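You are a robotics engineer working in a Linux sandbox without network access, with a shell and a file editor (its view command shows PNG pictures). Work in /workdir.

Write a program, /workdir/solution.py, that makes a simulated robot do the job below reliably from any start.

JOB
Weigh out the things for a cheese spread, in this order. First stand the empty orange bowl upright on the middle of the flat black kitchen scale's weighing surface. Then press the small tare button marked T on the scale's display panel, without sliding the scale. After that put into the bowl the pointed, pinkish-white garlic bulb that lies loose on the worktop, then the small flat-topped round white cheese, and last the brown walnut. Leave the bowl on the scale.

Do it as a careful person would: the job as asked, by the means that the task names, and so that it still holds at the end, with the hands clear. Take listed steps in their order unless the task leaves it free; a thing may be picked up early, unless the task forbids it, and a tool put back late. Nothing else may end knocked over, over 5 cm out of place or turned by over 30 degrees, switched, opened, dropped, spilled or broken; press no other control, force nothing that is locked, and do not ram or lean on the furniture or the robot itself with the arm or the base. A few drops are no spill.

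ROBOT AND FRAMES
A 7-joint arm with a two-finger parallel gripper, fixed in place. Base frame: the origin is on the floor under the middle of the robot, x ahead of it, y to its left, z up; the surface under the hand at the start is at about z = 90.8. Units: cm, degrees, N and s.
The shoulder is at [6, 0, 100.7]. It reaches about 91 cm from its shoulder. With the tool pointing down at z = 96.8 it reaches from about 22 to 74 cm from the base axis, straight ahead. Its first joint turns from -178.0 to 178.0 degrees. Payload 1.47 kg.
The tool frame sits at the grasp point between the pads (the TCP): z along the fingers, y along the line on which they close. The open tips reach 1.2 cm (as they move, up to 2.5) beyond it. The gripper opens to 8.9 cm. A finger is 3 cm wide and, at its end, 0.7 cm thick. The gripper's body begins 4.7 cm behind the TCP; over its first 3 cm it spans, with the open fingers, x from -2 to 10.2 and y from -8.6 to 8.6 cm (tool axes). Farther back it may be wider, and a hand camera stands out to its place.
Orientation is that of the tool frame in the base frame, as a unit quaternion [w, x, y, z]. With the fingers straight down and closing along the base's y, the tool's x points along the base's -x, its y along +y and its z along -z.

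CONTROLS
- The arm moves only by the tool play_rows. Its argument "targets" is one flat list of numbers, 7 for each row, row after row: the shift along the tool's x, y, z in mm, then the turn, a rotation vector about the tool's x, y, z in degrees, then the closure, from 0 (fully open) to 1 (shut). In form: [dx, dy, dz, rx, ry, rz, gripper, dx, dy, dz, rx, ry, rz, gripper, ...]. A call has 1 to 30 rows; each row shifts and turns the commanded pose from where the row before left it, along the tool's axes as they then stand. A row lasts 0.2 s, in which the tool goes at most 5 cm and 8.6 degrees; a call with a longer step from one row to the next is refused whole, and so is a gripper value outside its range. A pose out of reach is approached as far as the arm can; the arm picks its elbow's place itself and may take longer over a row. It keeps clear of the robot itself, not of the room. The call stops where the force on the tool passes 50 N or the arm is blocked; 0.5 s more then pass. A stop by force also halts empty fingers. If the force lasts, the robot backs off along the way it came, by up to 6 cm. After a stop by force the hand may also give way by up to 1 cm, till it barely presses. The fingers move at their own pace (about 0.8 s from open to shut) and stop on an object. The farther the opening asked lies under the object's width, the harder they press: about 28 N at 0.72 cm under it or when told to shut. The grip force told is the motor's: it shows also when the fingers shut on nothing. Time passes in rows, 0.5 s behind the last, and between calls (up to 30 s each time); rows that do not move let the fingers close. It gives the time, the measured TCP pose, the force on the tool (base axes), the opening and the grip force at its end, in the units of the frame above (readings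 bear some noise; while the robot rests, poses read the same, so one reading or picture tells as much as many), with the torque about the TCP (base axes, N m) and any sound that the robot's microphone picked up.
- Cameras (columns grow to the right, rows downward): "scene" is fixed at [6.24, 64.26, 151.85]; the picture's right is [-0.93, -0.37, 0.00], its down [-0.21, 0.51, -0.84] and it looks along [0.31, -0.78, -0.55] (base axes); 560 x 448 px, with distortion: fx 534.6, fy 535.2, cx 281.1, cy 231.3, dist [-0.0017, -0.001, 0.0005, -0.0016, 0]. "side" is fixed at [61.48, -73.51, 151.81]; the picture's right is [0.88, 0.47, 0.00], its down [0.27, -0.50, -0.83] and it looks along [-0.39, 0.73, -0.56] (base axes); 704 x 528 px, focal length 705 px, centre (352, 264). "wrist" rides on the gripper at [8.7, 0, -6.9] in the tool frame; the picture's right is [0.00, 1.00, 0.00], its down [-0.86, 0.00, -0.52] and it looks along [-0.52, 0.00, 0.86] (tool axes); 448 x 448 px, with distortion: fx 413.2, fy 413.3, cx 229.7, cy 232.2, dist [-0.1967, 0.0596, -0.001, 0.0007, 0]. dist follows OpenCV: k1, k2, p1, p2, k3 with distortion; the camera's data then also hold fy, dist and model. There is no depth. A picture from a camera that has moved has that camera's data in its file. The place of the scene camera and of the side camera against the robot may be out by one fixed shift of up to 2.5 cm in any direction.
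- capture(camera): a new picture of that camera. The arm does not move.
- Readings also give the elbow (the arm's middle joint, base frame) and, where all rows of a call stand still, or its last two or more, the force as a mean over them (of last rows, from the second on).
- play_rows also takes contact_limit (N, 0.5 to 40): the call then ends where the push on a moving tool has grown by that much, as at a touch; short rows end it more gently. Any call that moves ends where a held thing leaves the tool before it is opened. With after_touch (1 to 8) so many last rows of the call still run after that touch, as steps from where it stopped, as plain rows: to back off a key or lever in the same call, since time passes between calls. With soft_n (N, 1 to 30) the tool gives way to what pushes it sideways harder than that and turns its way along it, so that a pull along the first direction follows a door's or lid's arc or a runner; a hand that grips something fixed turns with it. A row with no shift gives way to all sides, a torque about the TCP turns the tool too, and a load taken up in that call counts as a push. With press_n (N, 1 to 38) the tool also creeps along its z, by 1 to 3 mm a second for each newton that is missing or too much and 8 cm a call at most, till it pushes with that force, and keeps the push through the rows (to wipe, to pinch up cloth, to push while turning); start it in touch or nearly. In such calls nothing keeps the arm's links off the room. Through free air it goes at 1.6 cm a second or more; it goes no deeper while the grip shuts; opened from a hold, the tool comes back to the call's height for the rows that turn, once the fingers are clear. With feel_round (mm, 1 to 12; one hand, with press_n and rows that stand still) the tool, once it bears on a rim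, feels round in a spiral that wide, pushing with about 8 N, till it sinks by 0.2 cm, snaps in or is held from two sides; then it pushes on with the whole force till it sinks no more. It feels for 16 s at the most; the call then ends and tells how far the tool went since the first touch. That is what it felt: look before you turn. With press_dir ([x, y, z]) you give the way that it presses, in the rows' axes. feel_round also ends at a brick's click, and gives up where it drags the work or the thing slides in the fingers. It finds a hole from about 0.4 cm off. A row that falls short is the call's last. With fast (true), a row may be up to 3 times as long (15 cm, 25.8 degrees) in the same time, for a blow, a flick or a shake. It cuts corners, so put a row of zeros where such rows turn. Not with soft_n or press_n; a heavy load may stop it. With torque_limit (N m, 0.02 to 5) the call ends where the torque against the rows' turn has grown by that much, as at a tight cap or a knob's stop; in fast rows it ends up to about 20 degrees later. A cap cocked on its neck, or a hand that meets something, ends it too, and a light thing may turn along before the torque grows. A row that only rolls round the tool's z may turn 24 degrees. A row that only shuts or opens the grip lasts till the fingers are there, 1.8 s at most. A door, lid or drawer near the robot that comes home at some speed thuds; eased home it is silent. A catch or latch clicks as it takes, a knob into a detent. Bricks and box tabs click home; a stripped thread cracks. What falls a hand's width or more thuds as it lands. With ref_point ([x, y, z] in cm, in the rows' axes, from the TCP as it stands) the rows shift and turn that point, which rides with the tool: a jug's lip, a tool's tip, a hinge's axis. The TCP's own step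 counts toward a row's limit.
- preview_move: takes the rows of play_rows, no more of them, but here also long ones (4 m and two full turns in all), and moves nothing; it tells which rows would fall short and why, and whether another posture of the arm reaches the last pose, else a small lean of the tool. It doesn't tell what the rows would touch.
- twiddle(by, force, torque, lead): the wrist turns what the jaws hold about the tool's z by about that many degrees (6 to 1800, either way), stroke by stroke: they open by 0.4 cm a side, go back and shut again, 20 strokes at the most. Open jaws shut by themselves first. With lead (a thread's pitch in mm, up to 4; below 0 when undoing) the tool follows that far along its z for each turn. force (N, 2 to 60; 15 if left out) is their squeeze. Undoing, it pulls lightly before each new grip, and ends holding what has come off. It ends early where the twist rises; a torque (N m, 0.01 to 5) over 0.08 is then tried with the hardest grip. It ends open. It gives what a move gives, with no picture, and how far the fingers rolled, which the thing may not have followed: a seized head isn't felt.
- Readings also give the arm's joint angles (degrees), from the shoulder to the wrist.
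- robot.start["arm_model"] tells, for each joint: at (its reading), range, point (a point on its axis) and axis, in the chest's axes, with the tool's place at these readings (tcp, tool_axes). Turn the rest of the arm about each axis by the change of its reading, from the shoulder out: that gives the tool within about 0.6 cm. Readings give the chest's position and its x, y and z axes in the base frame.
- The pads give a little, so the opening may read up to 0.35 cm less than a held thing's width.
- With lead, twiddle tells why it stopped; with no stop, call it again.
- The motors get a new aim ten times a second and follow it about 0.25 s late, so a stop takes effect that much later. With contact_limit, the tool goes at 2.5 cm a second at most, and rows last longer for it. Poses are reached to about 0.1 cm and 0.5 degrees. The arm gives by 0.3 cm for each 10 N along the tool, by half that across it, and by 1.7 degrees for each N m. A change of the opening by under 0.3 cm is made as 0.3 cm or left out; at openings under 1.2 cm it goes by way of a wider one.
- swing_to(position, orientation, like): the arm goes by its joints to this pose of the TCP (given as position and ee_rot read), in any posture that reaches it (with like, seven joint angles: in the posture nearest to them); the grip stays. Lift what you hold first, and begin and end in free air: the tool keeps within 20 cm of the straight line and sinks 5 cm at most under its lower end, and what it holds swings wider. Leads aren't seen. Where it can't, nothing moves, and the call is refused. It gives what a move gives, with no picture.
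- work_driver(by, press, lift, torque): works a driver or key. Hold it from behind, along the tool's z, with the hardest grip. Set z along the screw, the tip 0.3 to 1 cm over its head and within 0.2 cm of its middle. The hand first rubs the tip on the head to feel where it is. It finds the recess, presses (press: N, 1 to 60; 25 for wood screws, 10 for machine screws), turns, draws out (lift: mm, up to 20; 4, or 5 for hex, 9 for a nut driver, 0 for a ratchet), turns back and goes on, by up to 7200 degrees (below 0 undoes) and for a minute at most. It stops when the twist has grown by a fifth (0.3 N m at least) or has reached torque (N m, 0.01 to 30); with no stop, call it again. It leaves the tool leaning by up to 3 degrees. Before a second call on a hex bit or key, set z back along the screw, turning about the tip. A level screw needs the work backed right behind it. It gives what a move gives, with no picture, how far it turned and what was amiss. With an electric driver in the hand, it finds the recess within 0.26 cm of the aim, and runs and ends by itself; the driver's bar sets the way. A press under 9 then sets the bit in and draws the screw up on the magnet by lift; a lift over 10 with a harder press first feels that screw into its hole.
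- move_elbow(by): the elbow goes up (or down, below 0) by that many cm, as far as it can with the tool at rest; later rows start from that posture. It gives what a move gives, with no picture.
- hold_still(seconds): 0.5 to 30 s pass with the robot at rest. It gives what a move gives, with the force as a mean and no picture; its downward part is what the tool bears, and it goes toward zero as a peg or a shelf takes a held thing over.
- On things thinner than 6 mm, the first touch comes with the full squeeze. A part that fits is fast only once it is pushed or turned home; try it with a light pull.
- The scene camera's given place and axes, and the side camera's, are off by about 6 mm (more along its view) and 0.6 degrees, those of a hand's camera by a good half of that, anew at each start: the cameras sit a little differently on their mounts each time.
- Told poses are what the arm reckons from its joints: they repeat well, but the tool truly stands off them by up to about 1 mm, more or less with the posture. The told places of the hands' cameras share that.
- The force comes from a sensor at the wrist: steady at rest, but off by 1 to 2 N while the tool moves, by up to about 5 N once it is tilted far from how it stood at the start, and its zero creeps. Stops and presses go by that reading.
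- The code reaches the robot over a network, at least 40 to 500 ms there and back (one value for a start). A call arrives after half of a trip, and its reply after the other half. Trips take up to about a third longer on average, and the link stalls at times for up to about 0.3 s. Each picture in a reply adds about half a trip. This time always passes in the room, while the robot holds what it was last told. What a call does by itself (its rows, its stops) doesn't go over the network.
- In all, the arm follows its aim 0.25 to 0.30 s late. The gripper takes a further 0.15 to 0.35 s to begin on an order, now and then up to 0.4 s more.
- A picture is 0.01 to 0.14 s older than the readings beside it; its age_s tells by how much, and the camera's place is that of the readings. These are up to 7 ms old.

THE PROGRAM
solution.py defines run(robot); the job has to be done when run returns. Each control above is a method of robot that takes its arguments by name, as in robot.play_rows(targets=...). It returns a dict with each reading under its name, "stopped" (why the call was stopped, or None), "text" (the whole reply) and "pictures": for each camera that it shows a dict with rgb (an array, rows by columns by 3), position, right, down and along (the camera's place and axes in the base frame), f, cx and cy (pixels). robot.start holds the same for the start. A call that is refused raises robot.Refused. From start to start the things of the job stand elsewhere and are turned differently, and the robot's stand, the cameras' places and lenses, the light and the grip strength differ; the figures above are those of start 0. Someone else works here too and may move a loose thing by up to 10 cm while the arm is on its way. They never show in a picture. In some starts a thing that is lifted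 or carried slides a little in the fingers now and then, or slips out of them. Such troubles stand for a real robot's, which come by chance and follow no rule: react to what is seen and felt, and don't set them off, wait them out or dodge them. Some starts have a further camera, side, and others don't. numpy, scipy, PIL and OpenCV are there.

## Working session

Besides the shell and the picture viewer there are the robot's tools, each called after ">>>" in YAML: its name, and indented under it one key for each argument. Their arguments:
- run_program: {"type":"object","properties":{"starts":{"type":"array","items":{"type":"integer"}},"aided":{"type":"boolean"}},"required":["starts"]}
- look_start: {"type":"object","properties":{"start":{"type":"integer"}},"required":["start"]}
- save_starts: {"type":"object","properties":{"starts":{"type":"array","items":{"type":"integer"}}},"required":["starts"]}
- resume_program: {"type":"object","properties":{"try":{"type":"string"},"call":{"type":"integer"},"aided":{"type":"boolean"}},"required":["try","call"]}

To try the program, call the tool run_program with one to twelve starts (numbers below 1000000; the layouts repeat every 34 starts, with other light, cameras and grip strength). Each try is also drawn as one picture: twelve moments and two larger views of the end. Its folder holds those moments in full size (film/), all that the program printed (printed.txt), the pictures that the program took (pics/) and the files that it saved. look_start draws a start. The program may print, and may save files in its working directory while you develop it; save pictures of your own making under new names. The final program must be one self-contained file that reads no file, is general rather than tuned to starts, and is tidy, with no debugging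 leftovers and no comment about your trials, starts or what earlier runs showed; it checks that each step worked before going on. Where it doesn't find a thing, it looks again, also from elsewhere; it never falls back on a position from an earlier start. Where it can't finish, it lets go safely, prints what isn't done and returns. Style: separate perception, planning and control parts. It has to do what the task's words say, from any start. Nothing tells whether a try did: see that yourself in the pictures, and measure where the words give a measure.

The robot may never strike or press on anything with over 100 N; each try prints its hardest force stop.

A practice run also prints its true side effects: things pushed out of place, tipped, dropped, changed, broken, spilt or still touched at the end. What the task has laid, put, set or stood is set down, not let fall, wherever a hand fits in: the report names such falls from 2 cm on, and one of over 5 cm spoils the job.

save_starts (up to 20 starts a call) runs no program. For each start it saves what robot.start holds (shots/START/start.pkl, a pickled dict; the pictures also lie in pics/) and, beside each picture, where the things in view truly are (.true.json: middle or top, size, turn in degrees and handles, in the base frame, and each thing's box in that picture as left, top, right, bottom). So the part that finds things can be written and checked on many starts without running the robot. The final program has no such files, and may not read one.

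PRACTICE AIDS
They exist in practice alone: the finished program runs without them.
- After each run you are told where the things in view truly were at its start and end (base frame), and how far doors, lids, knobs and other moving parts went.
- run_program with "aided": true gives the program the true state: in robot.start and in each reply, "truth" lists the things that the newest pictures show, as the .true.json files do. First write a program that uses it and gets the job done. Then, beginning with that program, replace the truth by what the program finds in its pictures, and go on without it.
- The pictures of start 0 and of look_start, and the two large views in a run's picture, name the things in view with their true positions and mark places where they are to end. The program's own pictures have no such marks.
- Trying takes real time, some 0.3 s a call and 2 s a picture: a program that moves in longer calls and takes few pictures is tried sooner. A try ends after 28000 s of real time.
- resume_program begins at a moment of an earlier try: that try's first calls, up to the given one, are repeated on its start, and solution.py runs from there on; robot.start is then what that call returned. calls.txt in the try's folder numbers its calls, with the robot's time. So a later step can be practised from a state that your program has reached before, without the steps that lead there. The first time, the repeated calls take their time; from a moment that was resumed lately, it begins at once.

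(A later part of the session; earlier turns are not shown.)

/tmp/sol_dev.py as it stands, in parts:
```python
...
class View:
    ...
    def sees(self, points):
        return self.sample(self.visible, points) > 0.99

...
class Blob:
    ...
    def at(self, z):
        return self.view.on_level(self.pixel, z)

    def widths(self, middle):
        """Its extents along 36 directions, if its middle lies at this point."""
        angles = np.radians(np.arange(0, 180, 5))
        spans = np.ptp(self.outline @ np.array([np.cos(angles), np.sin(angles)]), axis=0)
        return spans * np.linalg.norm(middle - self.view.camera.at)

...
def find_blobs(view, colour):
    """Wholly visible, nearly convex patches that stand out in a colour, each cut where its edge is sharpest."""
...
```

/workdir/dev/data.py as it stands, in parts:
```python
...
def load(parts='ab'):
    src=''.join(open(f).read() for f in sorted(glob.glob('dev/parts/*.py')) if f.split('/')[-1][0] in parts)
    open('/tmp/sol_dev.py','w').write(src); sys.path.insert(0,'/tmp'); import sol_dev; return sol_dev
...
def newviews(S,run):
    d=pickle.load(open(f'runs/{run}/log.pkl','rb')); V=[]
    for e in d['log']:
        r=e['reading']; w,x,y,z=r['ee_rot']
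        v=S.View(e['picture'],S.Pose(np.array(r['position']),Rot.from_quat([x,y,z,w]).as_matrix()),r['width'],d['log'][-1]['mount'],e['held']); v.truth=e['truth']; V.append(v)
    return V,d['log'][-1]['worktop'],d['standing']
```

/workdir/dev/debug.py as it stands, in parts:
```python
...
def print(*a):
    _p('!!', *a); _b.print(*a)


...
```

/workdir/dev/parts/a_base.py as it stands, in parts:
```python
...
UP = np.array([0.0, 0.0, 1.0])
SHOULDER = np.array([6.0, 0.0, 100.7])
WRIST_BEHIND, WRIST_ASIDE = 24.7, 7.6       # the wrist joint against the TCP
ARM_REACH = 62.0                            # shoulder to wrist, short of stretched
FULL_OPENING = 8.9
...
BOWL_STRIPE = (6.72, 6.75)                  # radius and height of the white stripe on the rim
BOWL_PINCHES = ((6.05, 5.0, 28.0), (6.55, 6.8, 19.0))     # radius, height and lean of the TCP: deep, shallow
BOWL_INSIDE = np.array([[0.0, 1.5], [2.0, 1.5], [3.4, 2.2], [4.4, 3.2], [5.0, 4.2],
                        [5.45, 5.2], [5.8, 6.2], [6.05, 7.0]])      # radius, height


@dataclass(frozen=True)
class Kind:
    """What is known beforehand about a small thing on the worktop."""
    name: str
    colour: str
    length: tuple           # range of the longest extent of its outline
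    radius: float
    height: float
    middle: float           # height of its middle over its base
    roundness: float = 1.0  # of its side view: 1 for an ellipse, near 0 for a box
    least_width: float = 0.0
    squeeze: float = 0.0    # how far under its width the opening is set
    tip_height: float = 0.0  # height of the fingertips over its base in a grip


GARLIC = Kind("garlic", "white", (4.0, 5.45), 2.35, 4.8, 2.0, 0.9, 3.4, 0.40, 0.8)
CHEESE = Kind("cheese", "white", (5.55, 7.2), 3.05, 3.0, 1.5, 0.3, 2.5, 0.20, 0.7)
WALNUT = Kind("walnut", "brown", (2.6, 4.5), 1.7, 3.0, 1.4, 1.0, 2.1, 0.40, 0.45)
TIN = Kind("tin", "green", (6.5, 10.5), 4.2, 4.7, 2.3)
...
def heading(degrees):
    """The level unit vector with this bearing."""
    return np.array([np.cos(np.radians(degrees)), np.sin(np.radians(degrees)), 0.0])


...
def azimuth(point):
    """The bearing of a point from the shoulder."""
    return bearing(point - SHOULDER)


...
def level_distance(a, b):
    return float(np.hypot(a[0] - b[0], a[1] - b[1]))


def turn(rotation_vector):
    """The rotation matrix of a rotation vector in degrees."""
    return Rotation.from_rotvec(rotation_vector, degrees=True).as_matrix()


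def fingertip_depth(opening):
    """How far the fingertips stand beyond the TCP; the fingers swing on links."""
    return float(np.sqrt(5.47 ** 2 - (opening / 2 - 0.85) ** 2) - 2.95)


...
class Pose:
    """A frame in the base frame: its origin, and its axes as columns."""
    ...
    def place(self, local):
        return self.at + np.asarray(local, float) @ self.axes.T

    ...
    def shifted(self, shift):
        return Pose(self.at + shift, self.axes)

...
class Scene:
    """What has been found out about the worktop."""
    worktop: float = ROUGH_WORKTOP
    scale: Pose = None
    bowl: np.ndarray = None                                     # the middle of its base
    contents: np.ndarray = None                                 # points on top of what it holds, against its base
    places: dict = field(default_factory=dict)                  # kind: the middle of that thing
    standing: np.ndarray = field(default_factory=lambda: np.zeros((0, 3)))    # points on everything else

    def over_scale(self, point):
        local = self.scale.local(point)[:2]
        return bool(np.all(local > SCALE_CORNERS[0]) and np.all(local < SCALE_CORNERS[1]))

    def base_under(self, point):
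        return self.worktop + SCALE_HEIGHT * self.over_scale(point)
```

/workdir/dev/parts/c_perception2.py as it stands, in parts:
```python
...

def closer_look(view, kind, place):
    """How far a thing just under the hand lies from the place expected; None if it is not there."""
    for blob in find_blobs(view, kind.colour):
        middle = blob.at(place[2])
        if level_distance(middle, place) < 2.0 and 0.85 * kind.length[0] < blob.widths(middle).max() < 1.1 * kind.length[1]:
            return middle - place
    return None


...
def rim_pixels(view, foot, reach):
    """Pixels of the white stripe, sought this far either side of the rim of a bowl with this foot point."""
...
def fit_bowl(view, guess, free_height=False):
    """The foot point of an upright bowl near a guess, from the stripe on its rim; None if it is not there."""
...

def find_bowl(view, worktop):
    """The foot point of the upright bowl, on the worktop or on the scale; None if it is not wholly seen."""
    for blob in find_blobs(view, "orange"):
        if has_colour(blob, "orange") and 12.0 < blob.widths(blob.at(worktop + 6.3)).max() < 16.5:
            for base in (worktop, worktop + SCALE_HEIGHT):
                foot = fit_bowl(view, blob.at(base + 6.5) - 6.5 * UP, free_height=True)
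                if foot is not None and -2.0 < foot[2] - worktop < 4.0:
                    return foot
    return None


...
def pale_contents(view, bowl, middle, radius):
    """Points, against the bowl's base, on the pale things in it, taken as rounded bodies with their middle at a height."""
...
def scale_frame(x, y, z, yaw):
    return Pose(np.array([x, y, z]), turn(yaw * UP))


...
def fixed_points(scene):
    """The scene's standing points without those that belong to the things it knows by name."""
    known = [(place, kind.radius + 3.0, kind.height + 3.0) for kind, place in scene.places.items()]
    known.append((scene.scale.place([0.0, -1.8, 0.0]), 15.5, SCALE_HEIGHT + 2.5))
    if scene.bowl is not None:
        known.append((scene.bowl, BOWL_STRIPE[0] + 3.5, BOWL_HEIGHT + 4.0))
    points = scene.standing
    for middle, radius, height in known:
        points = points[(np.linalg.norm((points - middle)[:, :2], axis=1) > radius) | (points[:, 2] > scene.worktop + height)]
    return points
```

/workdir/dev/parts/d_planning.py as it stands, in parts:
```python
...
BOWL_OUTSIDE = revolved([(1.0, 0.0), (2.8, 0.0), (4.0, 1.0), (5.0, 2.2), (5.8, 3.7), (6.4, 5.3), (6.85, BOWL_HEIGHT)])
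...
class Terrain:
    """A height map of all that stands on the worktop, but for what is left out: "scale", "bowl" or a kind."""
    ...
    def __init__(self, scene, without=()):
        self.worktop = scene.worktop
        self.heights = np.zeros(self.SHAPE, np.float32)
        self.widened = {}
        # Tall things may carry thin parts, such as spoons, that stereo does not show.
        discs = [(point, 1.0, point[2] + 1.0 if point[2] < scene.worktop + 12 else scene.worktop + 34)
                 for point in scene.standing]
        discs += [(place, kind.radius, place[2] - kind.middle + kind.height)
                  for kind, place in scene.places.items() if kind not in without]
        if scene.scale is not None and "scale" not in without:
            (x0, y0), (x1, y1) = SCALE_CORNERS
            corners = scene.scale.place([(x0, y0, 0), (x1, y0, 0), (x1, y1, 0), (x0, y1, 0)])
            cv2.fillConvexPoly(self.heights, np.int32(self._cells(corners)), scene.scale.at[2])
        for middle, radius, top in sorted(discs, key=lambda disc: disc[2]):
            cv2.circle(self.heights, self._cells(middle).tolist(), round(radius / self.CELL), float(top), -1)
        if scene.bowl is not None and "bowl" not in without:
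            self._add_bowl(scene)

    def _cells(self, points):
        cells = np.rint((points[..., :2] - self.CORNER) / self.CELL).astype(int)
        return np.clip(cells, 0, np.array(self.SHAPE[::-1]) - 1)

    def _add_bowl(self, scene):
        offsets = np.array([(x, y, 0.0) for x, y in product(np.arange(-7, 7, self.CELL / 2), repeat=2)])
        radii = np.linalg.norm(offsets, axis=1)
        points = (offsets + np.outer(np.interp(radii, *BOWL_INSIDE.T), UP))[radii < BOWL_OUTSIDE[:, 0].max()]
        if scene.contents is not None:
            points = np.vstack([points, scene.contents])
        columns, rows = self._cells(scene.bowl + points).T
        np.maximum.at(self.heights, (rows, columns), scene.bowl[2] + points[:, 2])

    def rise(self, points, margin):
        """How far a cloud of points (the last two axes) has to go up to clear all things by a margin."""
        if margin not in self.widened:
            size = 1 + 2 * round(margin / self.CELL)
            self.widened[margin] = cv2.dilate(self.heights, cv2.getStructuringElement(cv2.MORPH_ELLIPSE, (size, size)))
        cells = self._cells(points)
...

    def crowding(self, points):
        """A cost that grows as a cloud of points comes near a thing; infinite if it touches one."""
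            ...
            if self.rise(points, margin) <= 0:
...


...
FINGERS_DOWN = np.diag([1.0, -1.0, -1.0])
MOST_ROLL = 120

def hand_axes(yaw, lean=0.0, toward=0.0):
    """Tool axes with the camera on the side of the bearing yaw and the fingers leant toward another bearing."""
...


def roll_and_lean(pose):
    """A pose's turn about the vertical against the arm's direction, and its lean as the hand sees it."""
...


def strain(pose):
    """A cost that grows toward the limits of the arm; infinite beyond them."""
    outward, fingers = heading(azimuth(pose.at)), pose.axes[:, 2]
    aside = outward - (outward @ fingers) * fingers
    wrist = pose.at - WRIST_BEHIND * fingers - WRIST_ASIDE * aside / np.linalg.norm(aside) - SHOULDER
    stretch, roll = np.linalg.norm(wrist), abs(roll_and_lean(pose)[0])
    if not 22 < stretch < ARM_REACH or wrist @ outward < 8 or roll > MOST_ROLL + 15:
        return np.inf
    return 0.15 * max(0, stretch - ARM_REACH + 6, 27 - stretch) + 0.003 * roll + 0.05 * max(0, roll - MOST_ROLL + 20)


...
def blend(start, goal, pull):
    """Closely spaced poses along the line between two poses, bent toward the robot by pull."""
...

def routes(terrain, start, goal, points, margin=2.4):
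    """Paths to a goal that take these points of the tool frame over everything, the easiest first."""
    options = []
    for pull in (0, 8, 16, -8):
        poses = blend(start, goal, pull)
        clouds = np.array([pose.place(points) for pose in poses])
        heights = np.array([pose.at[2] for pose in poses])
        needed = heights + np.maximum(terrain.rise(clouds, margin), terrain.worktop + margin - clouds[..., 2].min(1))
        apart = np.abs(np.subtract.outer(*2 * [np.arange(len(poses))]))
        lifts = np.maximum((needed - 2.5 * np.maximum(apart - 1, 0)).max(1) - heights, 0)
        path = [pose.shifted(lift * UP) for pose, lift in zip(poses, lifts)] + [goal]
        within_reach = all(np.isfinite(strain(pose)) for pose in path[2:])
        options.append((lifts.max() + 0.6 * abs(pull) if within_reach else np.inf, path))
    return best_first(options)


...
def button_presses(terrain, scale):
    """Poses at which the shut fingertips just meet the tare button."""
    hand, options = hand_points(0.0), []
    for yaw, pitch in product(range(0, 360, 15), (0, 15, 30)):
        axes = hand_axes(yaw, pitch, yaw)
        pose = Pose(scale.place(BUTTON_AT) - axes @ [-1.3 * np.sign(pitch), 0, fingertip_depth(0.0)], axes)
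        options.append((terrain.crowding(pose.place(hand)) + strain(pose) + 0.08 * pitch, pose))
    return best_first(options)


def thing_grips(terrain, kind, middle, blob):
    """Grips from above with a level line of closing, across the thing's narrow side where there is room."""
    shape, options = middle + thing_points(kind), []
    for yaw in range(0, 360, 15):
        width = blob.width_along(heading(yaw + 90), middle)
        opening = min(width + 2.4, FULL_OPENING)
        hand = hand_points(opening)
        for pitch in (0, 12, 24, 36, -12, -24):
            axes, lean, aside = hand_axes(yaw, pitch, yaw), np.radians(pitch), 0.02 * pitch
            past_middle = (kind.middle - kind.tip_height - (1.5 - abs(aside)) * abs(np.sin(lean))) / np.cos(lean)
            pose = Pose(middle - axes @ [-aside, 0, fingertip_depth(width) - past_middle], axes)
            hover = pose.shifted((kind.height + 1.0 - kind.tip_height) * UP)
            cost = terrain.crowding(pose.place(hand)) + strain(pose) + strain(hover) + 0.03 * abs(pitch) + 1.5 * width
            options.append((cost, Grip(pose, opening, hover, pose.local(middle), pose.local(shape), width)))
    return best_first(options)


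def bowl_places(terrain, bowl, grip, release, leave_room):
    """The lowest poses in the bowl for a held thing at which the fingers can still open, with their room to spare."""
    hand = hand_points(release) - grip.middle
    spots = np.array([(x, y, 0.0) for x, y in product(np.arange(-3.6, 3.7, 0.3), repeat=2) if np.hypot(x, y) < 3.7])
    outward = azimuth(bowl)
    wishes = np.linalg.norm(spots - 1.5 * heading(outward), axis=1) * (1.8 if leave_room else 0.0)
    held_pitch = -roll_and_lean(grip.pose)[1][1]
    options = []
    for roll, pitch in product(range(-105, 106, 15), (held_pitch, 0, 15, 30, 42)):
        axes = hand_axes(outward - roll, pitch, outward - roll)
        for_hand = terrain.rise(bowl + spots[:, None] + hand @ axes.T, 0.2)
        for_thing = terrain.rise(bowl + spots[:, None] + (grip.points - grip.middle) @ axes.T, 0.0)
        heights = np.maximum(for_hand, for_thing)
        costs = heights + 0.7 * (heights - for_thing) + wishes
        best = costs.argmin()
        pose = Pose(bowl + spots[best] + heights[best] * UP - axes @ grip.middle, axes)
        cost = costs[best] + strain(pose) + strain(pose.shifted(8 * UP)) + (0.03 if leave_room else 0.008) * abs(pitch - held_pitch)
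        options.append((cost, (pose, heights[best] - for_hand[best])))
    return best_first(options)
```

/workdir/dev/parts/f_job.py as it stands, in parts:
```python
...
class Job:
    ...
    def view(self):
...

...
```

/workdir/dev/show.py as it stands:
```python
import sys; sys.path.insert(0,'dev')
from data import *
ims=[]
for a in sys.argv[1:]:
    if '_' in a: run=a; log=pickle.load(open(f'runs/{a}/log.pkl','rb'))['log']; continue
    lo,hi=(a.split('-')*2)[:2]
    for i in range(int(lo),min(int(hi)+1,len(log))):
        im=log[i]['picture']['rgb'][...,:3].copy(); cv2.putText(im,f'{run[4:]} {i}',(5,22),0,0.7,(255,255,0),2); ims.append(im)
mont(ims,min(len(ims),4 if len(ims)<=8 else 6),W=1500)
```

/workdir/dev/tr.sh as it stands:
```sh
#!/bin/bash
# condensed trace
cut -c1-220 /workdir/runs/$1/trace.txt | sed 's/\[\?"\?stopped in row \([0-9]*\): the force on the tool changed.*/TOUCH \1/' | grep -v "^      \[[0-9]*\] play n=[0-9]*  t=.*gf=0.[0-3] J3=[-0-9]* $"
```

```bash
cd /workdir && python3 dev/show.py 012_start1 52-53 58-59 012_start33 51-60; ls runs/012_start1 runs/012_start1/film; python3 - <<'E'
import pickle
d=pickle.load(open('/workdir/runs/012_start1/log.pkl','rb'))
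for k,v in d['log'][-1]['truth'].items(): print(k,v)
E
```

```text
runs/012_start1:
calls.txt
film
film.png
log.pkl
pics
printed.txt
solution.py
trace.txt

runs/012_start1/film:
00_0s.png
01_26s.png
02_49s.png
03_73s.png
04_96s.png
05_122s.png
06_154s.png
07_197s.png
08_246s.png
09_291s.png
10_363s.png
11_434s.png
cereal bowl {'name': 'cereal bowl', 'centre': [28.4, 42.5, 96.3], 'size': [13.6, 12.9, 7.0], 'yaw': -141.0, 'tilt': 0, 'foot_top_z': [92.8, 99.8]}
kitchen scale pan {'name': 'kitchen scale pan', 'top': [28.5, 42.5, 92.8], 'size': [14.6, 14.0], 'yaw': -50.0}
kitchen scale tare button {'name': 'kitchen scale tare button', 'centre': [24.1, 31.6, 92.9], 'handles': [[24.1, 31.6, 93.1]], 'moves': 'slides', 'axis': [0.0, 0.0, -1.0], 'now': -0.0, 'shut_open': [0.0, 0.2]}
garlic {'name': 'garlic', 'centre': [29.0, 43.9, 96.7], 'size': [4.8, 4.8, 4.8], 'yaw': -124.0, 'tilt': 8, 'foot_top_z': [93.9, 99.5]}
goat cheese {'name': 'goat cheese', 'centre': [28.1, 40.6, 97.5], 'size': [6.0, 6.0, 3.0], 'yaw': 79.0, 'tilt': 53, 'foot_top_z': [94.2, 100.8]}
walnut {'name': 'walnut', 'centre': [30.1, 46.4, 98.2], 'size': [3.8, 3.1, 3.1], 'yaw': 87.0, 'tilt': 33, 'foot_top_z': [95.7, 100.8]}
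kitchen scale {'name': 'kitchen scale', 'centre': [27.2, 41.3, 91.9], 'size': [17.0, 22.0, 1.8], 'yaw': -50.0, 'tilt': 0, 'foot_top_z': [91.0, 92.8]}
garlic jar lid {'name': 'garlic jar lid', 'centre': [58.2, 49.4, 106.6], 'size': [15.2, 15.2, 4.4], 'yaw': -140.0, 'tilt': 0, 'foot_top_z': [104.4, 108.8]}
wooden spoon {'name': 'wooden spoon', 'centre': [41.9, 70.9, 107.4], 'size': [5.2, 1.5, 31.4], 'yaw': -141.0, 'tilt': 12, 'foot_top_z': [91.5, 123.3]}
herb tin {'name': 'herb tin', 'centre': [67.5, 12.5, 93.3], 'size': [8.2, 8.2, 4.6], 'yaw': -140.0, 'tilt': 180, 'foot_top_z': [91.0, 95.6]}
bread board {'name': 'bread board', 'centre': [60.5, -42.4, 91.9], 'size': [32.0, 15.0, 1.8], 'yaw': -140.0, 'tilt': 0, 'foot_top_z': [91.0, 92.8]}
garlic jar {'name': 'garlic jar', 'centre': [58.2, 49.4, 98.0], 'size': [17.0, 16.2, 14.0], 'yaw': -140.0, 'tilt': 0, 'foot_top_z': [91.0, 105.0]}
short spatula {'name': 'short spatula', 'centre': [49.0, 71.4, 104.6], 'size': [5.4, 1.5, 26.0], 'yaw': -140.0, 'tilt': 16, 'foot_top_z': [91.4, 117.9]}
long spatula {'name': 'long spatula', 'centre': [48.5, 73.8, 106.8], 'size': [5.4, 1.5, 33.0], 'yaw': -140.0, 'tilt': 28, 'foot_top_z': [90.9, 122.6]}
go 1
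utensil pot {'name': 'utensil pot', 'centre': [45.7, 71.5, 99.0], 'size': [10.0, 10.0, 16.0], 'yaw': -140.0, 'tilt': 0, 'foot_top_z': [91.0, 107.0]}
cooker timer knob {'name': 'cooker timer knob', 'centre': [-12.2, 63.2, 84.6], 'handles': [[-13.1, 62.5, 84.6]], 'moves': 'turns', 'axis': [0.77, 0.64, 0.0], 'pivot': [-11.0, 64.2, 84.6], 'now': 0.0, 'shut_open': [0.0, 300.0]}
kitchen roll {'name': 'kitchen roll', 'centre': [91.2, 18.3, 103.5], 'size': [10.8, 10.8, 22.5], 'yaw': -140.0, 'tilt': 0, 'foot_top_z': [92.2, 114.7]}
kitchen roll holder {'name': 'kitchen roll holder', 'centre': [91.2, 18.3, 105.8], 'size': [15.6, 15.6, 29.5], 'yaw': -140.0, 'tilt': 0, 'foot_top_z': [91.0, 120.5]}
bread basket {'name': 'bread basket', 'centre': [84.1, -33.2, 94.8], 'size': [17.0, 16.2, 7.7], 'yaw': -140.0, 'tilt': 0, 'foot_top_z': [91.0, 98.7]}
bread roll {'name': 'bread roll', 'centre': [84.0, -33.2, 93.9], 'corners': [[87.8, -35.8, 93.2], [86.8, -29.9, 93.0], [80.2, -30.7, 93.2], [81.5, -36.8, 93.3]], 'top_z': 96.9}
```

View /workdir/dev/m1.png

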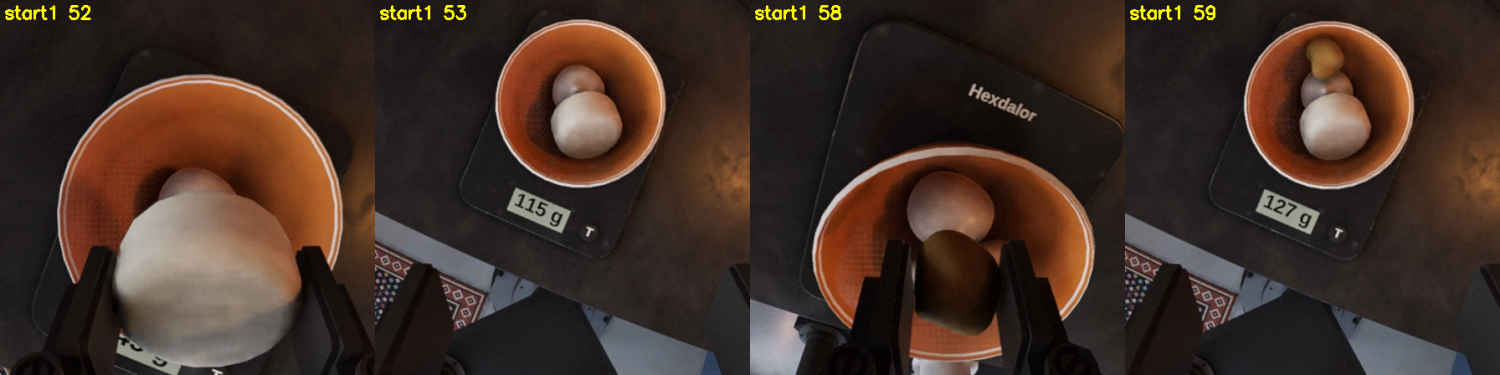

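```bash
cd /workdir && for r in 010_start0 012_start1 012_start19 012_start31 012_start33; do echo == $r; sed -n '/>> press_tare/,/>> is_tared/p' runs/$r/trace.txt | cut -c1-260; done; sed -n '/>> stand_bowl/,/>> bowl_is_centred/p' runs/012_start33/trace.txt | cut -c1-200 | tail -32
```

```text
== 010_start0
>> press_tare
      [140] play n=2  t=185.8 p=[31.16, 19.06, 117.38] F=[0.2, 0.6, -0.7] w=0.00(0.00) gf=22.3 J3=6 
      [142] play n=6  t=188.1 p=[29.68, 18.33, 98.4] F=[0.4, 0.1, -0.4] w=0.00(0.00) gf=22.5 J3=14 
   = travel_to_first Pose([29.7  18.37 95.4 ] roll 8 lean [0. 0. 0.])
      [143] play n=8 3.0 t=190.4 p=[29.73, 18.41, 96.31] F=[0.5, 0.2, -0.3] w=0.00(0.00) gf=22.8 J3=14 
      [144] play n=22 3.0 t=194.7 p=[29.75, 18.38, 95.25] F=[0.2, 0.0, 1.8] w=0.00(0.00) gf=22.3 J3=14 ['heard: click', "stopped in row 18: the force on the tool changed by as much as was asked; the commanded pose now lies on the row's line, as far along as th
      [145] play n=4  t=196.2 p=[29.75, 18.37, 99.18] F=[-0.2, 0.2, -0.3] w=0.00(0.00) gf=22.2 J3=13 
>> is_tared
== 012_start1
>> press_tare
      [88] play n=2  t=133.8 p=[23.17, 33.5, 117.67] F=[-0.2, 0.0, 0.3] w=0.00(0.00) gf=21.6 J3=12 
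      [90] play n=6  t=136.5 p=[24.3, 32.07, 98.83] F=[-0.4, 0.5, -0.1] w=0.00(0.00) gf=21.9 J3=17 
   = travel_to_first Pose([24.27 32.09 95.86] roll 0 lean [  0. -15.   0.])
      [91] play n=8 3.0 t=138.9 p=[24.22, 32.13, 96.72] F=[0.0, 0.1, -0.1] w=0.00(0.00) gf=22.2 J3=17 
      [92] play n=21 3.0 t=143.3 p=[24.28, 32.15, 95.57] F=[0.1, -0.1, 1.8] w=0.00(0.00) gf=21.0 J3=18 ['heard: click', "stopped in row 18: the force on the tool changed by as much as was asked; the commanded pose now lies on the row's line, as far along as th
      [93] play n=4  t=145.0 p=[24.29, 32.08, 99.53] F=[-0.1, 0.1, -0.1] w=0.00(0.00) gf=22.0 J3=16 
>> is_tared
== 012_start19
>> press_tare
      [89] play n=2  t=108.9 p=[31.68, 29.13, 118.09] F=[-0.8, -0.5, -0.4] w=0.00(0.00) gf=23.1 J3=18 
      [91] play n=6  t=111.0 p=[34.15, 26.83, 99.3] F=[-0.6, -0.7, 0.3] w=0.00(0.00) gf=23.1 J3=17 
   = travel_to_first Pose([34.05 26.86 96.35] roll -16 lean [  0. -15.   0.])
      [92] play n=8 3.0 t=113.2 p=[34.07, 26.92, 97.18] F=[-0.5, -0.6, 0.2] w=0.00(0.00) gf=22.8 J3=17 
      [93] play n=21 3.0 t=117.2 p=[34.05, 26.91, 96.24] F=[-0.8, -0.2, 2.0] w=0.00(0.00) gf=22.0 J3=18 ["stopped in row 17: the force on the tool changed by as much as was asked; the commanded pose now lies on the row's line, as far along as the tool got"]
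      [94] play n=4  t=118.6 p=[34.06, 26.86, 100.25] F=[-0.3, -0.4, 0.1] w=0.00(0.00) gf=22.8 J3=17 
>> is_tared
== 012_start31
>> press_tare
      [88] play n=2  t=111.1 p=[27.82, 37.65, 116.95] F=[0.1, 0.4, 0.0] w=0.00(0.00) gf=19.0 J3=18 
      [90] play n=5  t=113.1 p=[29.86, 35.24, 97.77] F=[0.0, 0.6, 0.0] w=0.00(0.00) gf=19.7 J3=20 
   = travel_to_first Pose([29.86 35.28 94.86] roll -19 lean [0. 0. 0.])
      [91] play n=8 3.0 t=115.4 p=[29.91, 35.28, 95.78] F=[-0.1, 0.2, 0.3] w=0.00(0.00) gf=19.4 J3=20 
      [92] play n=22 3.0 t=119.5 p=[29.91, 35.32, 94.71] F=[-0.1, 0.2, 2.5] w=0.00(0.00) gf=22.2 J3=20 ['heard: click', "stopped in row 18: the force on the tool changed by as much as was asked; the commanded pose now lies on the row's line, as far along as th
      [93] play n=4  t=121.0 p=[29.87, 35.27, 98.65] F=[-0.1, 0.5, 0.2] w=0.00(0.00) gf=19.6 J3=20 
>> is_tared
== 012_start33
>> press_tare
      [88] play n=2  t=125.1 p=[15.13, 53.55, 117.01] F=[0.0, 0.0, -0.1] w=0.00(0.00) gf=22.9 J3=13 
      [90] play n=6  t=127.5 p=[15.12, 52.16, 97.98] F=[-0.4, 0.2, 0.8] w=0.00(0.00) gf=23.2 J3=16 
   = travel_to_first Pose([15.03 52.05 94.97] roll 5 lean [0. 0. 0.])
      [91] play n=8 3.0 t=129.9 p=[14.99, 51.97, 95.64] F=[0.3, -0.2, 0.3] w=0.00(0.00) gf=23.0 J3=16 
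      [92] play n=19 3.0 t=133.7 p=[14.99, 51.98, 94.89] F=[0.4, -0.1, 2.6] w=0.00(0.00) gf=22.3 J3=16 ['heard: click', "stopped in row 15: the force on the tool changed by as much as was asked; the commanded pose now lies on the row's line, as far along as th
      [93] play n=4  t=135.2 p=[14.99, 51.95, 98.74] F=[0.2, 0.2, -0.4] w=0.00(0.00) gf=22.9 J3=16 
>> is_tared
>> stand_bowl
      [59] play n=7  t=78.7 p=[38.31, 46.56, 118.38] F=[0.2, 0.1, -0.4] w=8.88(8.90) gf=0.0 J3=1 
      pic 25 cereal [41.9, 51.7, 93.9]/0 garlic [54.9, 15.4, 92.8]/16 goat c [56.4, 28.2, 91.9]/0 walnut [52.4, 35.3, 91.6]/46
   = see_bowl [41.86 51.77 90.41]
      [62] play n=6  t=82.6 p=[30.39, 54.73, 106.37] F=[0.2, -0.4, 0.1] w=8.88(8.90) gf=0.0 J3=4 
   = travel_to_first Grip(Pose([36.02 53.33 95.41] roll -14 lean [-28.   0.   0.]) w 0.90)
      [63] play n=2  t=84.6 p=[30.39, 54.72, 106.37] F=[0.0, -0.2, 0.0] w=4.15(4.20) gf=0.2 J3=4 
      [64] play n=1  t=85.6 p=[30.31, 54.92, 106.5] F=[0.4, -0.4, -0.3] w=4.15(4.20) gf=0.2 J3=4 
      pic 26 cereal [41.9, 51.7, 93.9]/0 garlic [54.9, 15.4, 92.8]/16 goat c [56.4, 28.2, 91.9]/0 walnut [52.4, 35.3, 91.6]/46
      [66] play n=4  t=88.5 p=[33.08, 54.14, 101.08] F=[-0.1, -0.1, -0.1] w=4.15(4.20) gf=0.1 J3=4 
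      pic 27 cereal [41.9, 51.7, 93.9]/0 garlic [54.9, 15.4, 92.8]/16 goat c [56.4, 28.2, 91.9]/0 walnut [52.4, 35.3, 91.6]/46
      [68] play n=1  t=89.9 p=[33.14, 54.08, 101.17] F=[0.4, -0.7, -0.4] w=4.15(4.20) gf=0.0 J3=4 
      [69] play n=22 3.0 t=95.1 p=[36.18, 53.29, 95.41] F=[0.3, -0.1, 0.2] w=4.15(4.20) gf=0.2 J3=3 
      [70] play n=2  t=96.9 p=[36.13, 53.3, 95.36] F=[0.5, -0.4, 0.0] w=1.75(1.80) gf=0.1 J3=3 
      [71] play n=2  t=98.7 p=[36.2, 53.3, 95.43] F=[2.4, -0.1, 1.8] w=0.93(0.00) gf=27.5 J3=3 
      [72] play n=3  t=100.1 p=[36.13, 53.24, 97.79] F=[0.2, -0.2, -2.6] w=0.93(0.00) gf=27.7 J3=3 
      [74] play n=11  t=103.5 p=[12.24, 61.79, 99.71] F=[-0.3, 0.0, -2.3] w=0.93(0.00) gf=28.1 J3=15 
   = travel_to_first Pose([12.22 61.79 97.21] roll -21 lean [-28.   0.   0.])
      [76] play n=4  t=105.6 p=[20.06, 65.96, 104.43] F=[0.0, 0.0, -2.1] w=0.93(0.00) gf=28.1 J3=13 
      pic 28 cereal [25.7, 67.5, 102.8]/1 garlic [54.9, 15.4, 92.8]/16 goat c [56.4, 28.2, 91.9]/0 walnut [52.4, 35.3, 91.6]/46
   = sees_mark True
      [79] play n=5  t=108.2 p=[12.16, 61.77, 99.78] F=[-0.1, -0.5, -2.4] w=0.93(0.00) gf=27.5 J3=16 
   = travel_to_first Pose([12.22 61.79 97.21] roll -21 lean [-28.   0.   0.])
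      [80] play n=5 3.0 t=110.0 p=[12.27, 61.81, 98.35] F=[0.1, 0.0, -2.3] w=0.93(0.00) gf=28.3 J3=15 
      [81] play n=27 2.0 t=114.0 p=[12.27, 61.85, 97.39] F=[0.1, -0.3, -2.2] w=0.93(0.00) gf=27.7 J3=15 ["stopped in row 16: the force on the tool changed by as much as was asked; the commanded pose n
   = set_down 0.18
>> let_go
      [82] play n=2  t=115.8 p=[12.26, 61.85, 97.39] F=[0.0, -0.2, -0.2] w=4.25(4.20) gf=0.1 J3=15 
      [83] play n=7  t=118.0 p=[9.26, 61.0, 103.12] F=[0.1, -0.5, -0.2] w=4.25(4.20) gf=0.1 J3=17 
>> bowl_is_centred
```

```bash
cd /workdir && dev/tr.sh 012_start19 | grep -n -A22 ">> add walnut" | head -30 | cut -c1-170; dev/tr.sh 012_start31 | grep -A22 ">> add cheese" | head -40 | cut -c1-170
```

```text
113:>> add walnut
114->> take walnut
115->> locate walnut
116-      pic 43 cereal [38.2, 37.1, 96.8]/0 garlic [39.4, 38.2, 97.1]/16 goat c [36.7, 36.0, 98.0]/52 walnut [79.0, -4.2, 92.6]/46
117-      pic 44 cereal [38.2, 37.1, 96.8]/0 garlic [39.4, 38.2, 97.1]/16 goat c [36.7, 36.0, 98.0]/52 walnut [79.0, -4.2, 92.6]/46
118-   = triangulate ([78.78 -4.16 92.78], 0.03)
119-   = locate Blob
120-   = travel_to_first Grip(Pose([78.36 -4.41 94.83] roll -33 lean [ -0. -36.   0.]) w 3.76)
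121-      pic 45 cereal [38.2, 37.1, 96.8]/0 garlic [39.4, 38.2, 97.1]/16 goat c [36.7, 36.0, 98.0]/52 walnut [79.0, -4.2, 92.6]/46
122-   = closer_look [-0.15 -0.04  0.  ]
123-      pic 46 cereal [38.2, 37.1, 96.8]/0 garlic [39.4, 38.2, 97.1]/16 goat c [36.7, 36.0, 98.0]/52 walnut [79.0, -4.2, 92.6]/46
124-   = closer_look [-0.01  0.03  0.  ]
125-      [188] play n=12 3.0 t=250.9 p=[78.17, -4.41, 94.81] F=[-0.9, -1.0, -0.8] w=6.19(6.16) gf=0.0 J3=27 
126-      [191] play n=2  t=254.3 p=[78.18, -4.4, 94.82] F=[-1.3, -0.8, -0.8] w=3.83(3.60) gf=5.1 J3=28 
127-      [192] play n=2  t=255.4 p=[78.18, -4.4, 94.82] F=[-1.3, -0.8, -0.8] w=3.83(3.95) gf=5.3 J3=28 
128-      [193] play n=2  t=256.6 p=[78.18, -4.4, 94.82] F=[-1.3, -0.7, -0.8] w=3.83(3.43) gf=9.8 J3=28 
129-      [194] play n=3  t=257.8 p=[78.17, -4.43, 97.32] F=[-1.4, -0.7, -1.1] w=3.83(3.43) gf=10.3 J3=28 
130-      [196] play n=24  t=265.2 p=[41.15, 36.7, 106.26] F=[-0.6, -0.6, -0.7] w=3.83(3.43) gf=9.9 J3=71 
131-   = travel_to_first (Pose([ 40.95  36.69 101.77] roll 57 lean [  0. -42.   0.]), 0.01)
132-      pic 47 cereal [38.2, 37.1, 96.8]/0 garlic [39.4, 38.2, 97.1]/16 goat c [36.7, 36.0, 98.0]/52 walnut [42.1, 36.5, 104.1]/51
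133-!! To put the walnut into the bowl: the bowl is not where it was.
134->> recover
135-      [199] play n=24  t=271.0 p=[78.24, -4.35, 97.86] F=[-1.3, -0.9, -1.0] w=3.83(3.43) gf=10.2 J3=23 
--
147:>> add walnut
148->> take walnut
149->> locate walnut
150-      pic 49 cereal [38.2, 37.1, 96.8]/0 garlic [39.4, 38.2, 97.1]/16 goat c [36.7, 36.0, 98.0]/52 walnut [78.9, -4.0, 92.6]/46
151-      pic 50 cereal [38.2, 37.1, 96.8]/0 garlic [39.4, 38.2, 97.1]/16 goat c [36.7, 36.0, 98.0]/52 walnut [78.9, -4.0, 92.6]/46
152-   = triangulate ([78.7  -3.96 92.8 ], 0.04)
>> add cheese
>> take cheese
>> locate cheese
      pic 37 cereal [32.9, 46.7, 95.7]/0 garlic [32.7, 46.9, 96.0]/15 goat c [81.5, 9.9, 91.9]/0 walnut [59.2, 24.8, 91.5]/46
      pic 38 cereal [32.9, 46.7, 95.7]/0 garlic [32.7, 46.9, 96.0]/15 goat c [81.5, 9.9, 91.9]/0 walnut [59.2, 24.8, 91.5]/46
   = triangulate ([81.47  9.9  91.7 ], 0.02)
   = locate Blob
   = travel_to_first Grip(Pose([81.16  9.72 93.53] roll -23 lean [ -0. -36.   0.]) w 6.22)
      pic 39 cereal [32.9, 46.7, 95.7]/0 garlic [32.7, 46.9, 96.0]/15 goat c [81.5, 9.9, 91.9]/0 walnut [59.2, 24.8, 91.5]/46
   = closer_look [-0.08 -0.09  0.  ]
      pic 40 cereal [32.9, 46.7, 95.7]/0 garlic [32.7, 46.9, 96.0]/15 goat c [88.3, 11.0, 91.9]/0 walnut [59.2, 24.8, 91.5]/46
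   = closer_look None
!! To put the cheese into the bowl: it is not where it was.
>> recover
>> is_in_bowl cheese
>> look_at_scale
      pic 41 cereal [32.9, 46.7, 95.7]/0 garlic [32.7, 46.9, 96.0]/15 goat c [90.5, 11.3, 91.9]/0 walnut [59.2, 24.8, 91.5]/46
   = see_bowl [32.77 46.76 92.11]
   = look_at_scale (View, [32.77 46.76 92.11])
   = changed_area 0.00
   = is_in_bowl False
>> add cheese
>> take cheese
>> locate cheese
      pic 42 cereal [32.9, 46.7, 95.7]/0 garlic [32.7, 46.9, 96.0]/15 goat c [90.5, 11.3, 91.9]/0 walnut [59.2, 24.8, 91.5]/46
      pic 43 cereal [32.9, 46.7, 95.7]/0 garlic [32.7, 46.9, 96.0]/15 goat c [90.5, 11.3, 91.9]/0 walnut [59.2, 24.8, 91.5]/46
   = triangulate ([90.43 11.29 91.74], 0.02)
   = locate Blob
!! To put the cheese into the bowl: no way to get there was found.
>> recover
>> is_in_bowl cheese
>> look_at_scale
      pic 44 cereal [32.9, 46.7, 95.7]/0 garlic [32.7, 46.9, 96.0]/15 goat c [90.5, 11.3, 91.9]/0 walnut [59.2, 24.8, 91.5]/46
   = see_bowl [32.76 46.71 92.11]
   = look_at_scale (View, [32.76 46.71 92.11])
   = changed_area 0.00
   = is_in_bowl False
>> add cheese
>> take cheese
>> locate cheese
```

```bash
cd /workdir && python3 - <<'E'
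import re
def sub(f,a,b,n=1):
    p='dev/parts/'+f; s=open(p).read(); assert s.count(a)==n,(f,a,s.count(a)); open(p,'w').write(s.replace(a,b))
# ---- base
sub('a_base.py','ARM_REACH = 62.0 ','ARM_REACH = 63.5 ')
sub('a_base.py','''BOWL_INSIDE = np.array([[0.0, 1.5], [2.0, 1.5], [3.4, 2.2], [4.4, 3.2], [5.0, 4.2],
                        [5.45, 5.2], [5.8, 6.2], [6.05, 7.0]])      # radius, height''',
'''BOWL_INSIDE = np.array([[0.0, 1.3], [2.2, 1.3], [3.6, 2.1], [4.6, 3.1], [5.2, 4.1],
                        [5.65, 5.1], [6.0, 6.1], [6.3, 7.0]])      # radius, height''')
sub('a_base.py','''    tip_height: float = 0.0  # height of the fingertips over its base in a grip
''','''    tip_height: float = 0.0  # height of the fingertips over its base in a grip
    overhang: float = 0.0   # how far off the middle of the pads it is held, to get it close to the bowl's wall
''')
sub('a_base.py','2.1, 0.40, 0.45)','2.1, 0.40, 0.5, 0.55)')
# ---- perception
sub('c_perception2.py','''def closer_look(view, kind, place):
    """How far a thing just under the hand lies from the place expected; None if it is not there."""
    for blob in find_blobs(view, kind.colour):
        middle = blob.at(place[2])
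        if level_distance(middle, place) < 2.0 and 0.85 * kind.length[0] < blob.widths(middle).max() < 1.1 * kind.length[1]:
            return middle - place
    return None
''','''def still_lies_at(view, kind, place):
    """Whether a view from close by shows a thing at the place expected."""
    return any(level_distance(blob.at(place[2]), place) < 0.9
               and 0.85 * kind.length[0] < blob.widths(place).max() < 1.1 * kind.length[1]
               for blob in find_blobs(view, kind.colour))
''')
sub('c_perception2.py','''def find_bowl(view, worktop):''','''def bowl_may_stand_at(view, foot):
    """False if a good part of the rim of a bowl with this foot point should be in view, and is not there."""
    rim = foot + BOWL_STRIPE[1] * UP + BOWL_STRIPE[0] * np.array([heading(angle) for angle in range(0, 360, 5)])
    return len(rim_pixels(view, foot, 0.5)) >= 0.6 * (view.sees(rim).sum() - 10)


def find_bowl(view, worktop):''')
# ---- planning
sub('d_planning.py','''        if scene.bowl is not None and "bowl" not in without:
            self._add_bowl(scene)
''','''        if scene.bowl is not None:
            points = scene.contents if "bowl" in without else np.vstack([scene.contents, self._bowl_surface()])
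            columns, rows = self._cells(scene.bowl + points).T
            np.maximum.at(self.heights, (rows, columns), scene.bowl[2] + points[:, 2])
''')
sub('d_planning.py','''    def _add_bowl(self, scene):''','''    def _bowl_surface(self):''')
sub('d_planning.py','''        points = (offsets + np.outer(np.interp(radii, *BOWL_INSIDE.T), UP))[radii < BOWL_OUTSIDE[:, 0].max()]
        if scene.contents is not None:
            points = np.vstack([points, scene.contents])
        columns, rows = self._cells(scene.bowl + points).T
        np.maximum.at(self.heights, (rows, columns), scene.bowl[2] + points[:, 2])
''','''        return (offsets + np.outer(np.interp(radii, *BOWL_INSIDE.T), UP))[radii < BOWL_OUTSIDE[:, 0].max()]
''')
sub('a_base.py','''    contents: np.ndarray = None                                 # points on top of what it holds, against its base
''','''    contents: np.ndarray = field(default_factory=no_points)     # points on what it holds, against its base
''')
sub('a_base.py','field(default_factory=lambda: np.zeros((0, 3)))    # points on everything else','field(default_factory=no_points)     # points on everything else')
sub('a_base.py','''@dataclass
class Scene:''','''def no_points():
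    return np.zeros((0, 3))


@dataclass
class Scene:''')
sub('d_planning.py','''def strain(pose):
    """A cost that grows toward the limits of the arm; infinite beyond them."""
    outward, fingers = heading(azimuth(pose.at)), pose.axes[:, 2]
    aside = outward - (outward @ fingers) * fingers
    wrist = pose.at - WRIST_BEHIND * fingers - WRIST_ASIDE * aside / np.linalg.norm(aside) - SHOULDER
    stretch, roll = np.linalg.norm(wrist), abs(roll_and_lean(pose)[0])
    if not 22 < stretch < ARM_REACH or wrist @ outward < 8 or roll > MOST_ROLL + 15:
        return np.inf
    return 0.15 * max(0, stretch - ARM_REACH + 6, 27 - stretch) + 0.003 * roll + 0.05 * max(0, roll - MOST_ROLL + 20)
''','''def wrist_of(pose):
    outward, fingers = heading(azimuth(pose.at)), pose.axes[:, 2]
    aside = outward - (outward @ fingers) * fingers
    return pose.at - WRIST_BEHIND * fingers - WRIST_ASIDE * aside / np.linalg.norm(aside)


def with_forearm(pose, points):
    """Points of the tool frame at a pose, and points on the underside of the forearm at its lowest."""
    wrist, side = wrist_of(pose), heading(azimuth(pose.at) + 90)
    axis = wrist + np.outer(np.linspace(0, 0.4, 8), SHOULDER - wrist)
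    return np.vstack([pose.place(points), axis - 5 * UP, axis - 3 * UP + 4.5 * side, axis - 3 * UP - 4.5 * side])


def strain(pose):
    """A cost that grows toward the limits of the arm; infinite beyond them."""
    wrist = wrist_of(pose) - SHOULDER
    stretch, roll = np.linalg.norm(wrist), abs(roll_and_lean(pose)[0])
    if not 22 < stretch < ARM_REACH or wrist @ heading(azimuth(pose.at)) < 8 or roll > MOST_ROLL:
        return np.inf
    return 0.15 * max(0, stretch - ARM_REACH + 7, 27 - stretch) + 0.003 * roll + 0.05 * max(0, roll - MOST_ROLL + 35)
''')
sub('d_planning.py','MOST_ROLL = 120','MOST_ROLL = 135')
sub('d_planning.py','''def routes(terrain, start, goal, points, margin=2.4):
    """Paths to a goal that take these points of the tool frame over everything, the easiest first."""
    options = []
    for pull in (0, 8, 16, -8):
        poses = blend(start, goal, pull)
        clouds = np.array([pose.place(points) for pose in poses])
        heights = np.array([pose.at[2] for pose in poses])
        needed = heights + np.maximum(terrain.rise(clouds, margin), terrain.worktop + margin - clouds[..., 2].min(1))
        apart = np.abs(np.subtract.outer(*2 * [np.arange(len(poses))]))
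        lifts = np.maximum((needed - 2.5 * np.maximum(apart - 1, 0)).max(1) - heights, 0)
''','''def routes(terrain, start, goal, points, keep_low):
    """Paths to a goal that take these points of the tool frame over everything, the easiest first."""
    options = []
    for pull in (0, 8, 16, -8):
        poses = blend(start, goal, pull)
        clouds = np.array([with_forearm(pose, points) for pose in poses])
        heights = np.array([pose.at[2] for pose in poses])
        needed = heights + np.maximum(terrain.rise(clouds, 2.4), terrain.worktop + 3.6 - clouds[..., 2].min(1))
        needed = np.maximum(needed, heights.min() if keep_low else heights)
        needed[[0, -1]] = np.maximum(needed, heights)[[0, -1]]
        apart = np.abs(np.subtract.outer(*2 * [np.arange(len(poses))]))
        lifts = (needed - 2.5 * np.maximum(apart - 1, 0)).max(1) - heights
''')
sub('d_planning.py','strain(pose) + 0.08 * pitch, pose))','strain(pose) + 0.3 * pitch, pose))')
sub('d_planning.py','''        for pitch in (0, 12, 24, 36, -12, -24):
            axes, lean, aside = hand_axes(yaw, pitch, yaw), np.radians(pitch), 0.02 * pitch
            past_middle = (kind.middle - kind.tip_height - (1.5 - abs(aside)) * abs(np.sin(lean))) / np.cos(lean)
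            pose = Pose(middle - axes @ [-aside, 0, fingertip_depth(width) - past_middle], axes)
            hover = pose.shifted((kind.height + 1.0 - kind.tip_height) * UP)
            cost = terrain.crowding(pose.place(hand)) + strain(pose) + strain(hover) + 0.03 * abs(pitch) + 1.5 * width
''','''        for pitch in (0, 12, 24, 36, 45, 54, -12, -24):
            axes, lean = hand_axes(yaw, pitch, yaw), np.radians(abs(pitch))
            aside = np.clip(0.02 * abs(pitch), kind.overhang, 0.75)
            past_middle = (kind.middle - kind.tip_height - (1.5 - aside) * np.sin(lean)) / np.cos(lean)
            pose = Pose(middle - axes @ [-aside if pitch > 0 else aside, 0, fingertip_depth(width) - past_middle], axes)
            hover = pose.shifted((kind.height + 1.0 - kind.tip_height) * UP)
            cost = (terrain.crowding(with_forearm(pose, hand)) + strain(pose) + strain(hover)
                    + 0.03 * abs(pitch) + 0.1 * max(pitch - 36, 0) + 1.5 * width)
''')
sub('d_planning.py','product(range(-105, 106, 15), (held_pitch, 0, 15, 30, 42))','product(range(-120, 121, 15), (held_pitch, -28, -14, 0, 15, 30, 42))')
E
cat > dev/t_place2.py <<'E'
import sys,time; sys.path.insert(0,'dev')
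from data import *
S=load('abcd'); np.set_printoptions(precision=2,suppress=True,linewidth=200)
class B:
    def __init__(s,w): s.w=w
    def width_along(s,d,m): return s.w
for run,ig,ic in (('010_start0',45,51),('012_start1',47,53),('012_start19',36,42)):
    V,z,st=newviews(S,run)
    for i,kind,w,mid in ((ig,S.CHEESE,6.0,3.8),(ic,S.WALNUT,3.1,4.3)):
        v=V[i]; b=S.find_bowl(v,z); b[2]=z+1.8; b=S.fit_bowl(v,b)
        sc=S.Scene(z,S.scale_frame(*b,-90),b); sc.contents=S.pale_contents(v,b,mid,2.4); T=S.Terrain(sc)
        R=S.turn(-S.azimuth(b)*S.UP)
        print(run,kind.name,[R@(np.array(v.truth[n]['centre'])-b) for n in ('garlic','goat cheese')])
        for r in (45,78,88):
            grip=S.thing_grips(T,kind,np.array([r,-20,z+kind.middle]),B(w))[0]
            t0=time.time(); P=S.bowl_places(T,sc.bowl,grip,w+0.8,False)
            p,sp=P[0]; print('   held',S.roll_and_lean(grip.pose)[1][1].round(),R@(p.place(grip.middle)-sc.bowl),'roll %.0f'%S.roll_and_lean(p)[0],'pitch %.0f'%-S.roll_and_lean(p)[1][1],'spare %.2f'%sp,'gap %.2f'%-T.rise(p.place(grip.points),0.0),'%.1fs'%(time.time()-t0))
E
python3 dev/t_place2.py
```

```text
010_start0 cheese [array([-0.78,  0.01,  3.75]), array([-30.04, -41.03,  -0.35])]
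   held 0.0 [ 2.41 -0.21  6.93] roll -0 pitch -14 spare 0.05 gap -0.00 3.2s
   held -36.0 [ 2.16 -0.04  6.74] roll -0 pitch 15 spare 0.08 gap -0.00 3.2s
   held -45.0 [2.68 0.7  6.75] roll 1 pitch 30 spare 0.14 gap -0.00 3.1s
010_start0 walnut [array([-0.29,  0.02,  3.75]), array([-2.98, -0.18,  5.75])]
   held 0.0 [3.27 1.02 5.46] roll -14 pitch -0 spare 0.00 gap 0.11 2.9s
   held -36.0 [2.94 1.61 5.59] roll -28 pitch 42 spare 0.00 gap 0.08 3.2s
   held -45.0 [2.94 1.61 5.6 ] roll -28 pitch 42 spare 0.05 gap -0.00 3.3s
012_start1 cheese [array([0.3 , 0.1 , 3.74]), array([-32.74, -46.04,  -0.36])]
   held 0.0 [-2.42  0.09  6.82] roll 0 pitch 30 spare 0.06 gap -0.00 3.0s
   held -36.0 [ 2.82 -0.21  7.02] roll -0 pitch 15 spare 0.00 gap 0.02 3.0s
   held -45.0 [2.68 0.05 6.87] roll 0 pitch 15 spare 0.07 gap -0.00 3.1s
012_start1 walnut [array([1.67, 0.04, 3.84]), array([-1.67, -0.69,  4.64])]
   held 0.0 [1.27 3.38 6.54] roll -71 pitch -28 spare 0.03 gap -0.00 3.1s
   held -36.0 [ 2.2  -2.91  6.4 ] roll 42 pitch 42 spare 0.02 gap 0.00 3.2s
   held -45.0 [ 2.2  -2.91  6.27] roll 42 pitch 45 spare 0.00 gap 0.01 3.2s
012_start19 cheese [array([ 0.83, -0.18,  3.76]), array([-10.91, -46.31,  -0.34])]
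   held 0.0 [-2.12  0.16  6.75] roll 0 pitch 30 spare 0.01 gap -0.00 2.9s
   held -36.0 [ 2.93 -0.64  7.05] roll -1 pitch 15 spare 0.01 gap -0.00 2.8s
   held -45.0 [2.77 0.01 6.94] roll 0 pitch 15 spare 0.13 gap -0.00 2.8s
012_start19 walnut [array([ 1.68, -0.37,  3.76]), array([-1.74,  0.24,  4.66])]
   held 0.0 [ 0.17 -3.42  6.5 ] roll 71 pitch -28 spare 0.00 gap 0.06 2.8s
   held -36.0 [ 1.24 -3.28  6.07] roll 72 pitch 42 spare 0.00 gap 0.00 2.9s
   held -45.0 [ 1.02 -3.48  5.95] roll 72 pitch 45 spare 0.02 gap -0.00 2.8s
```

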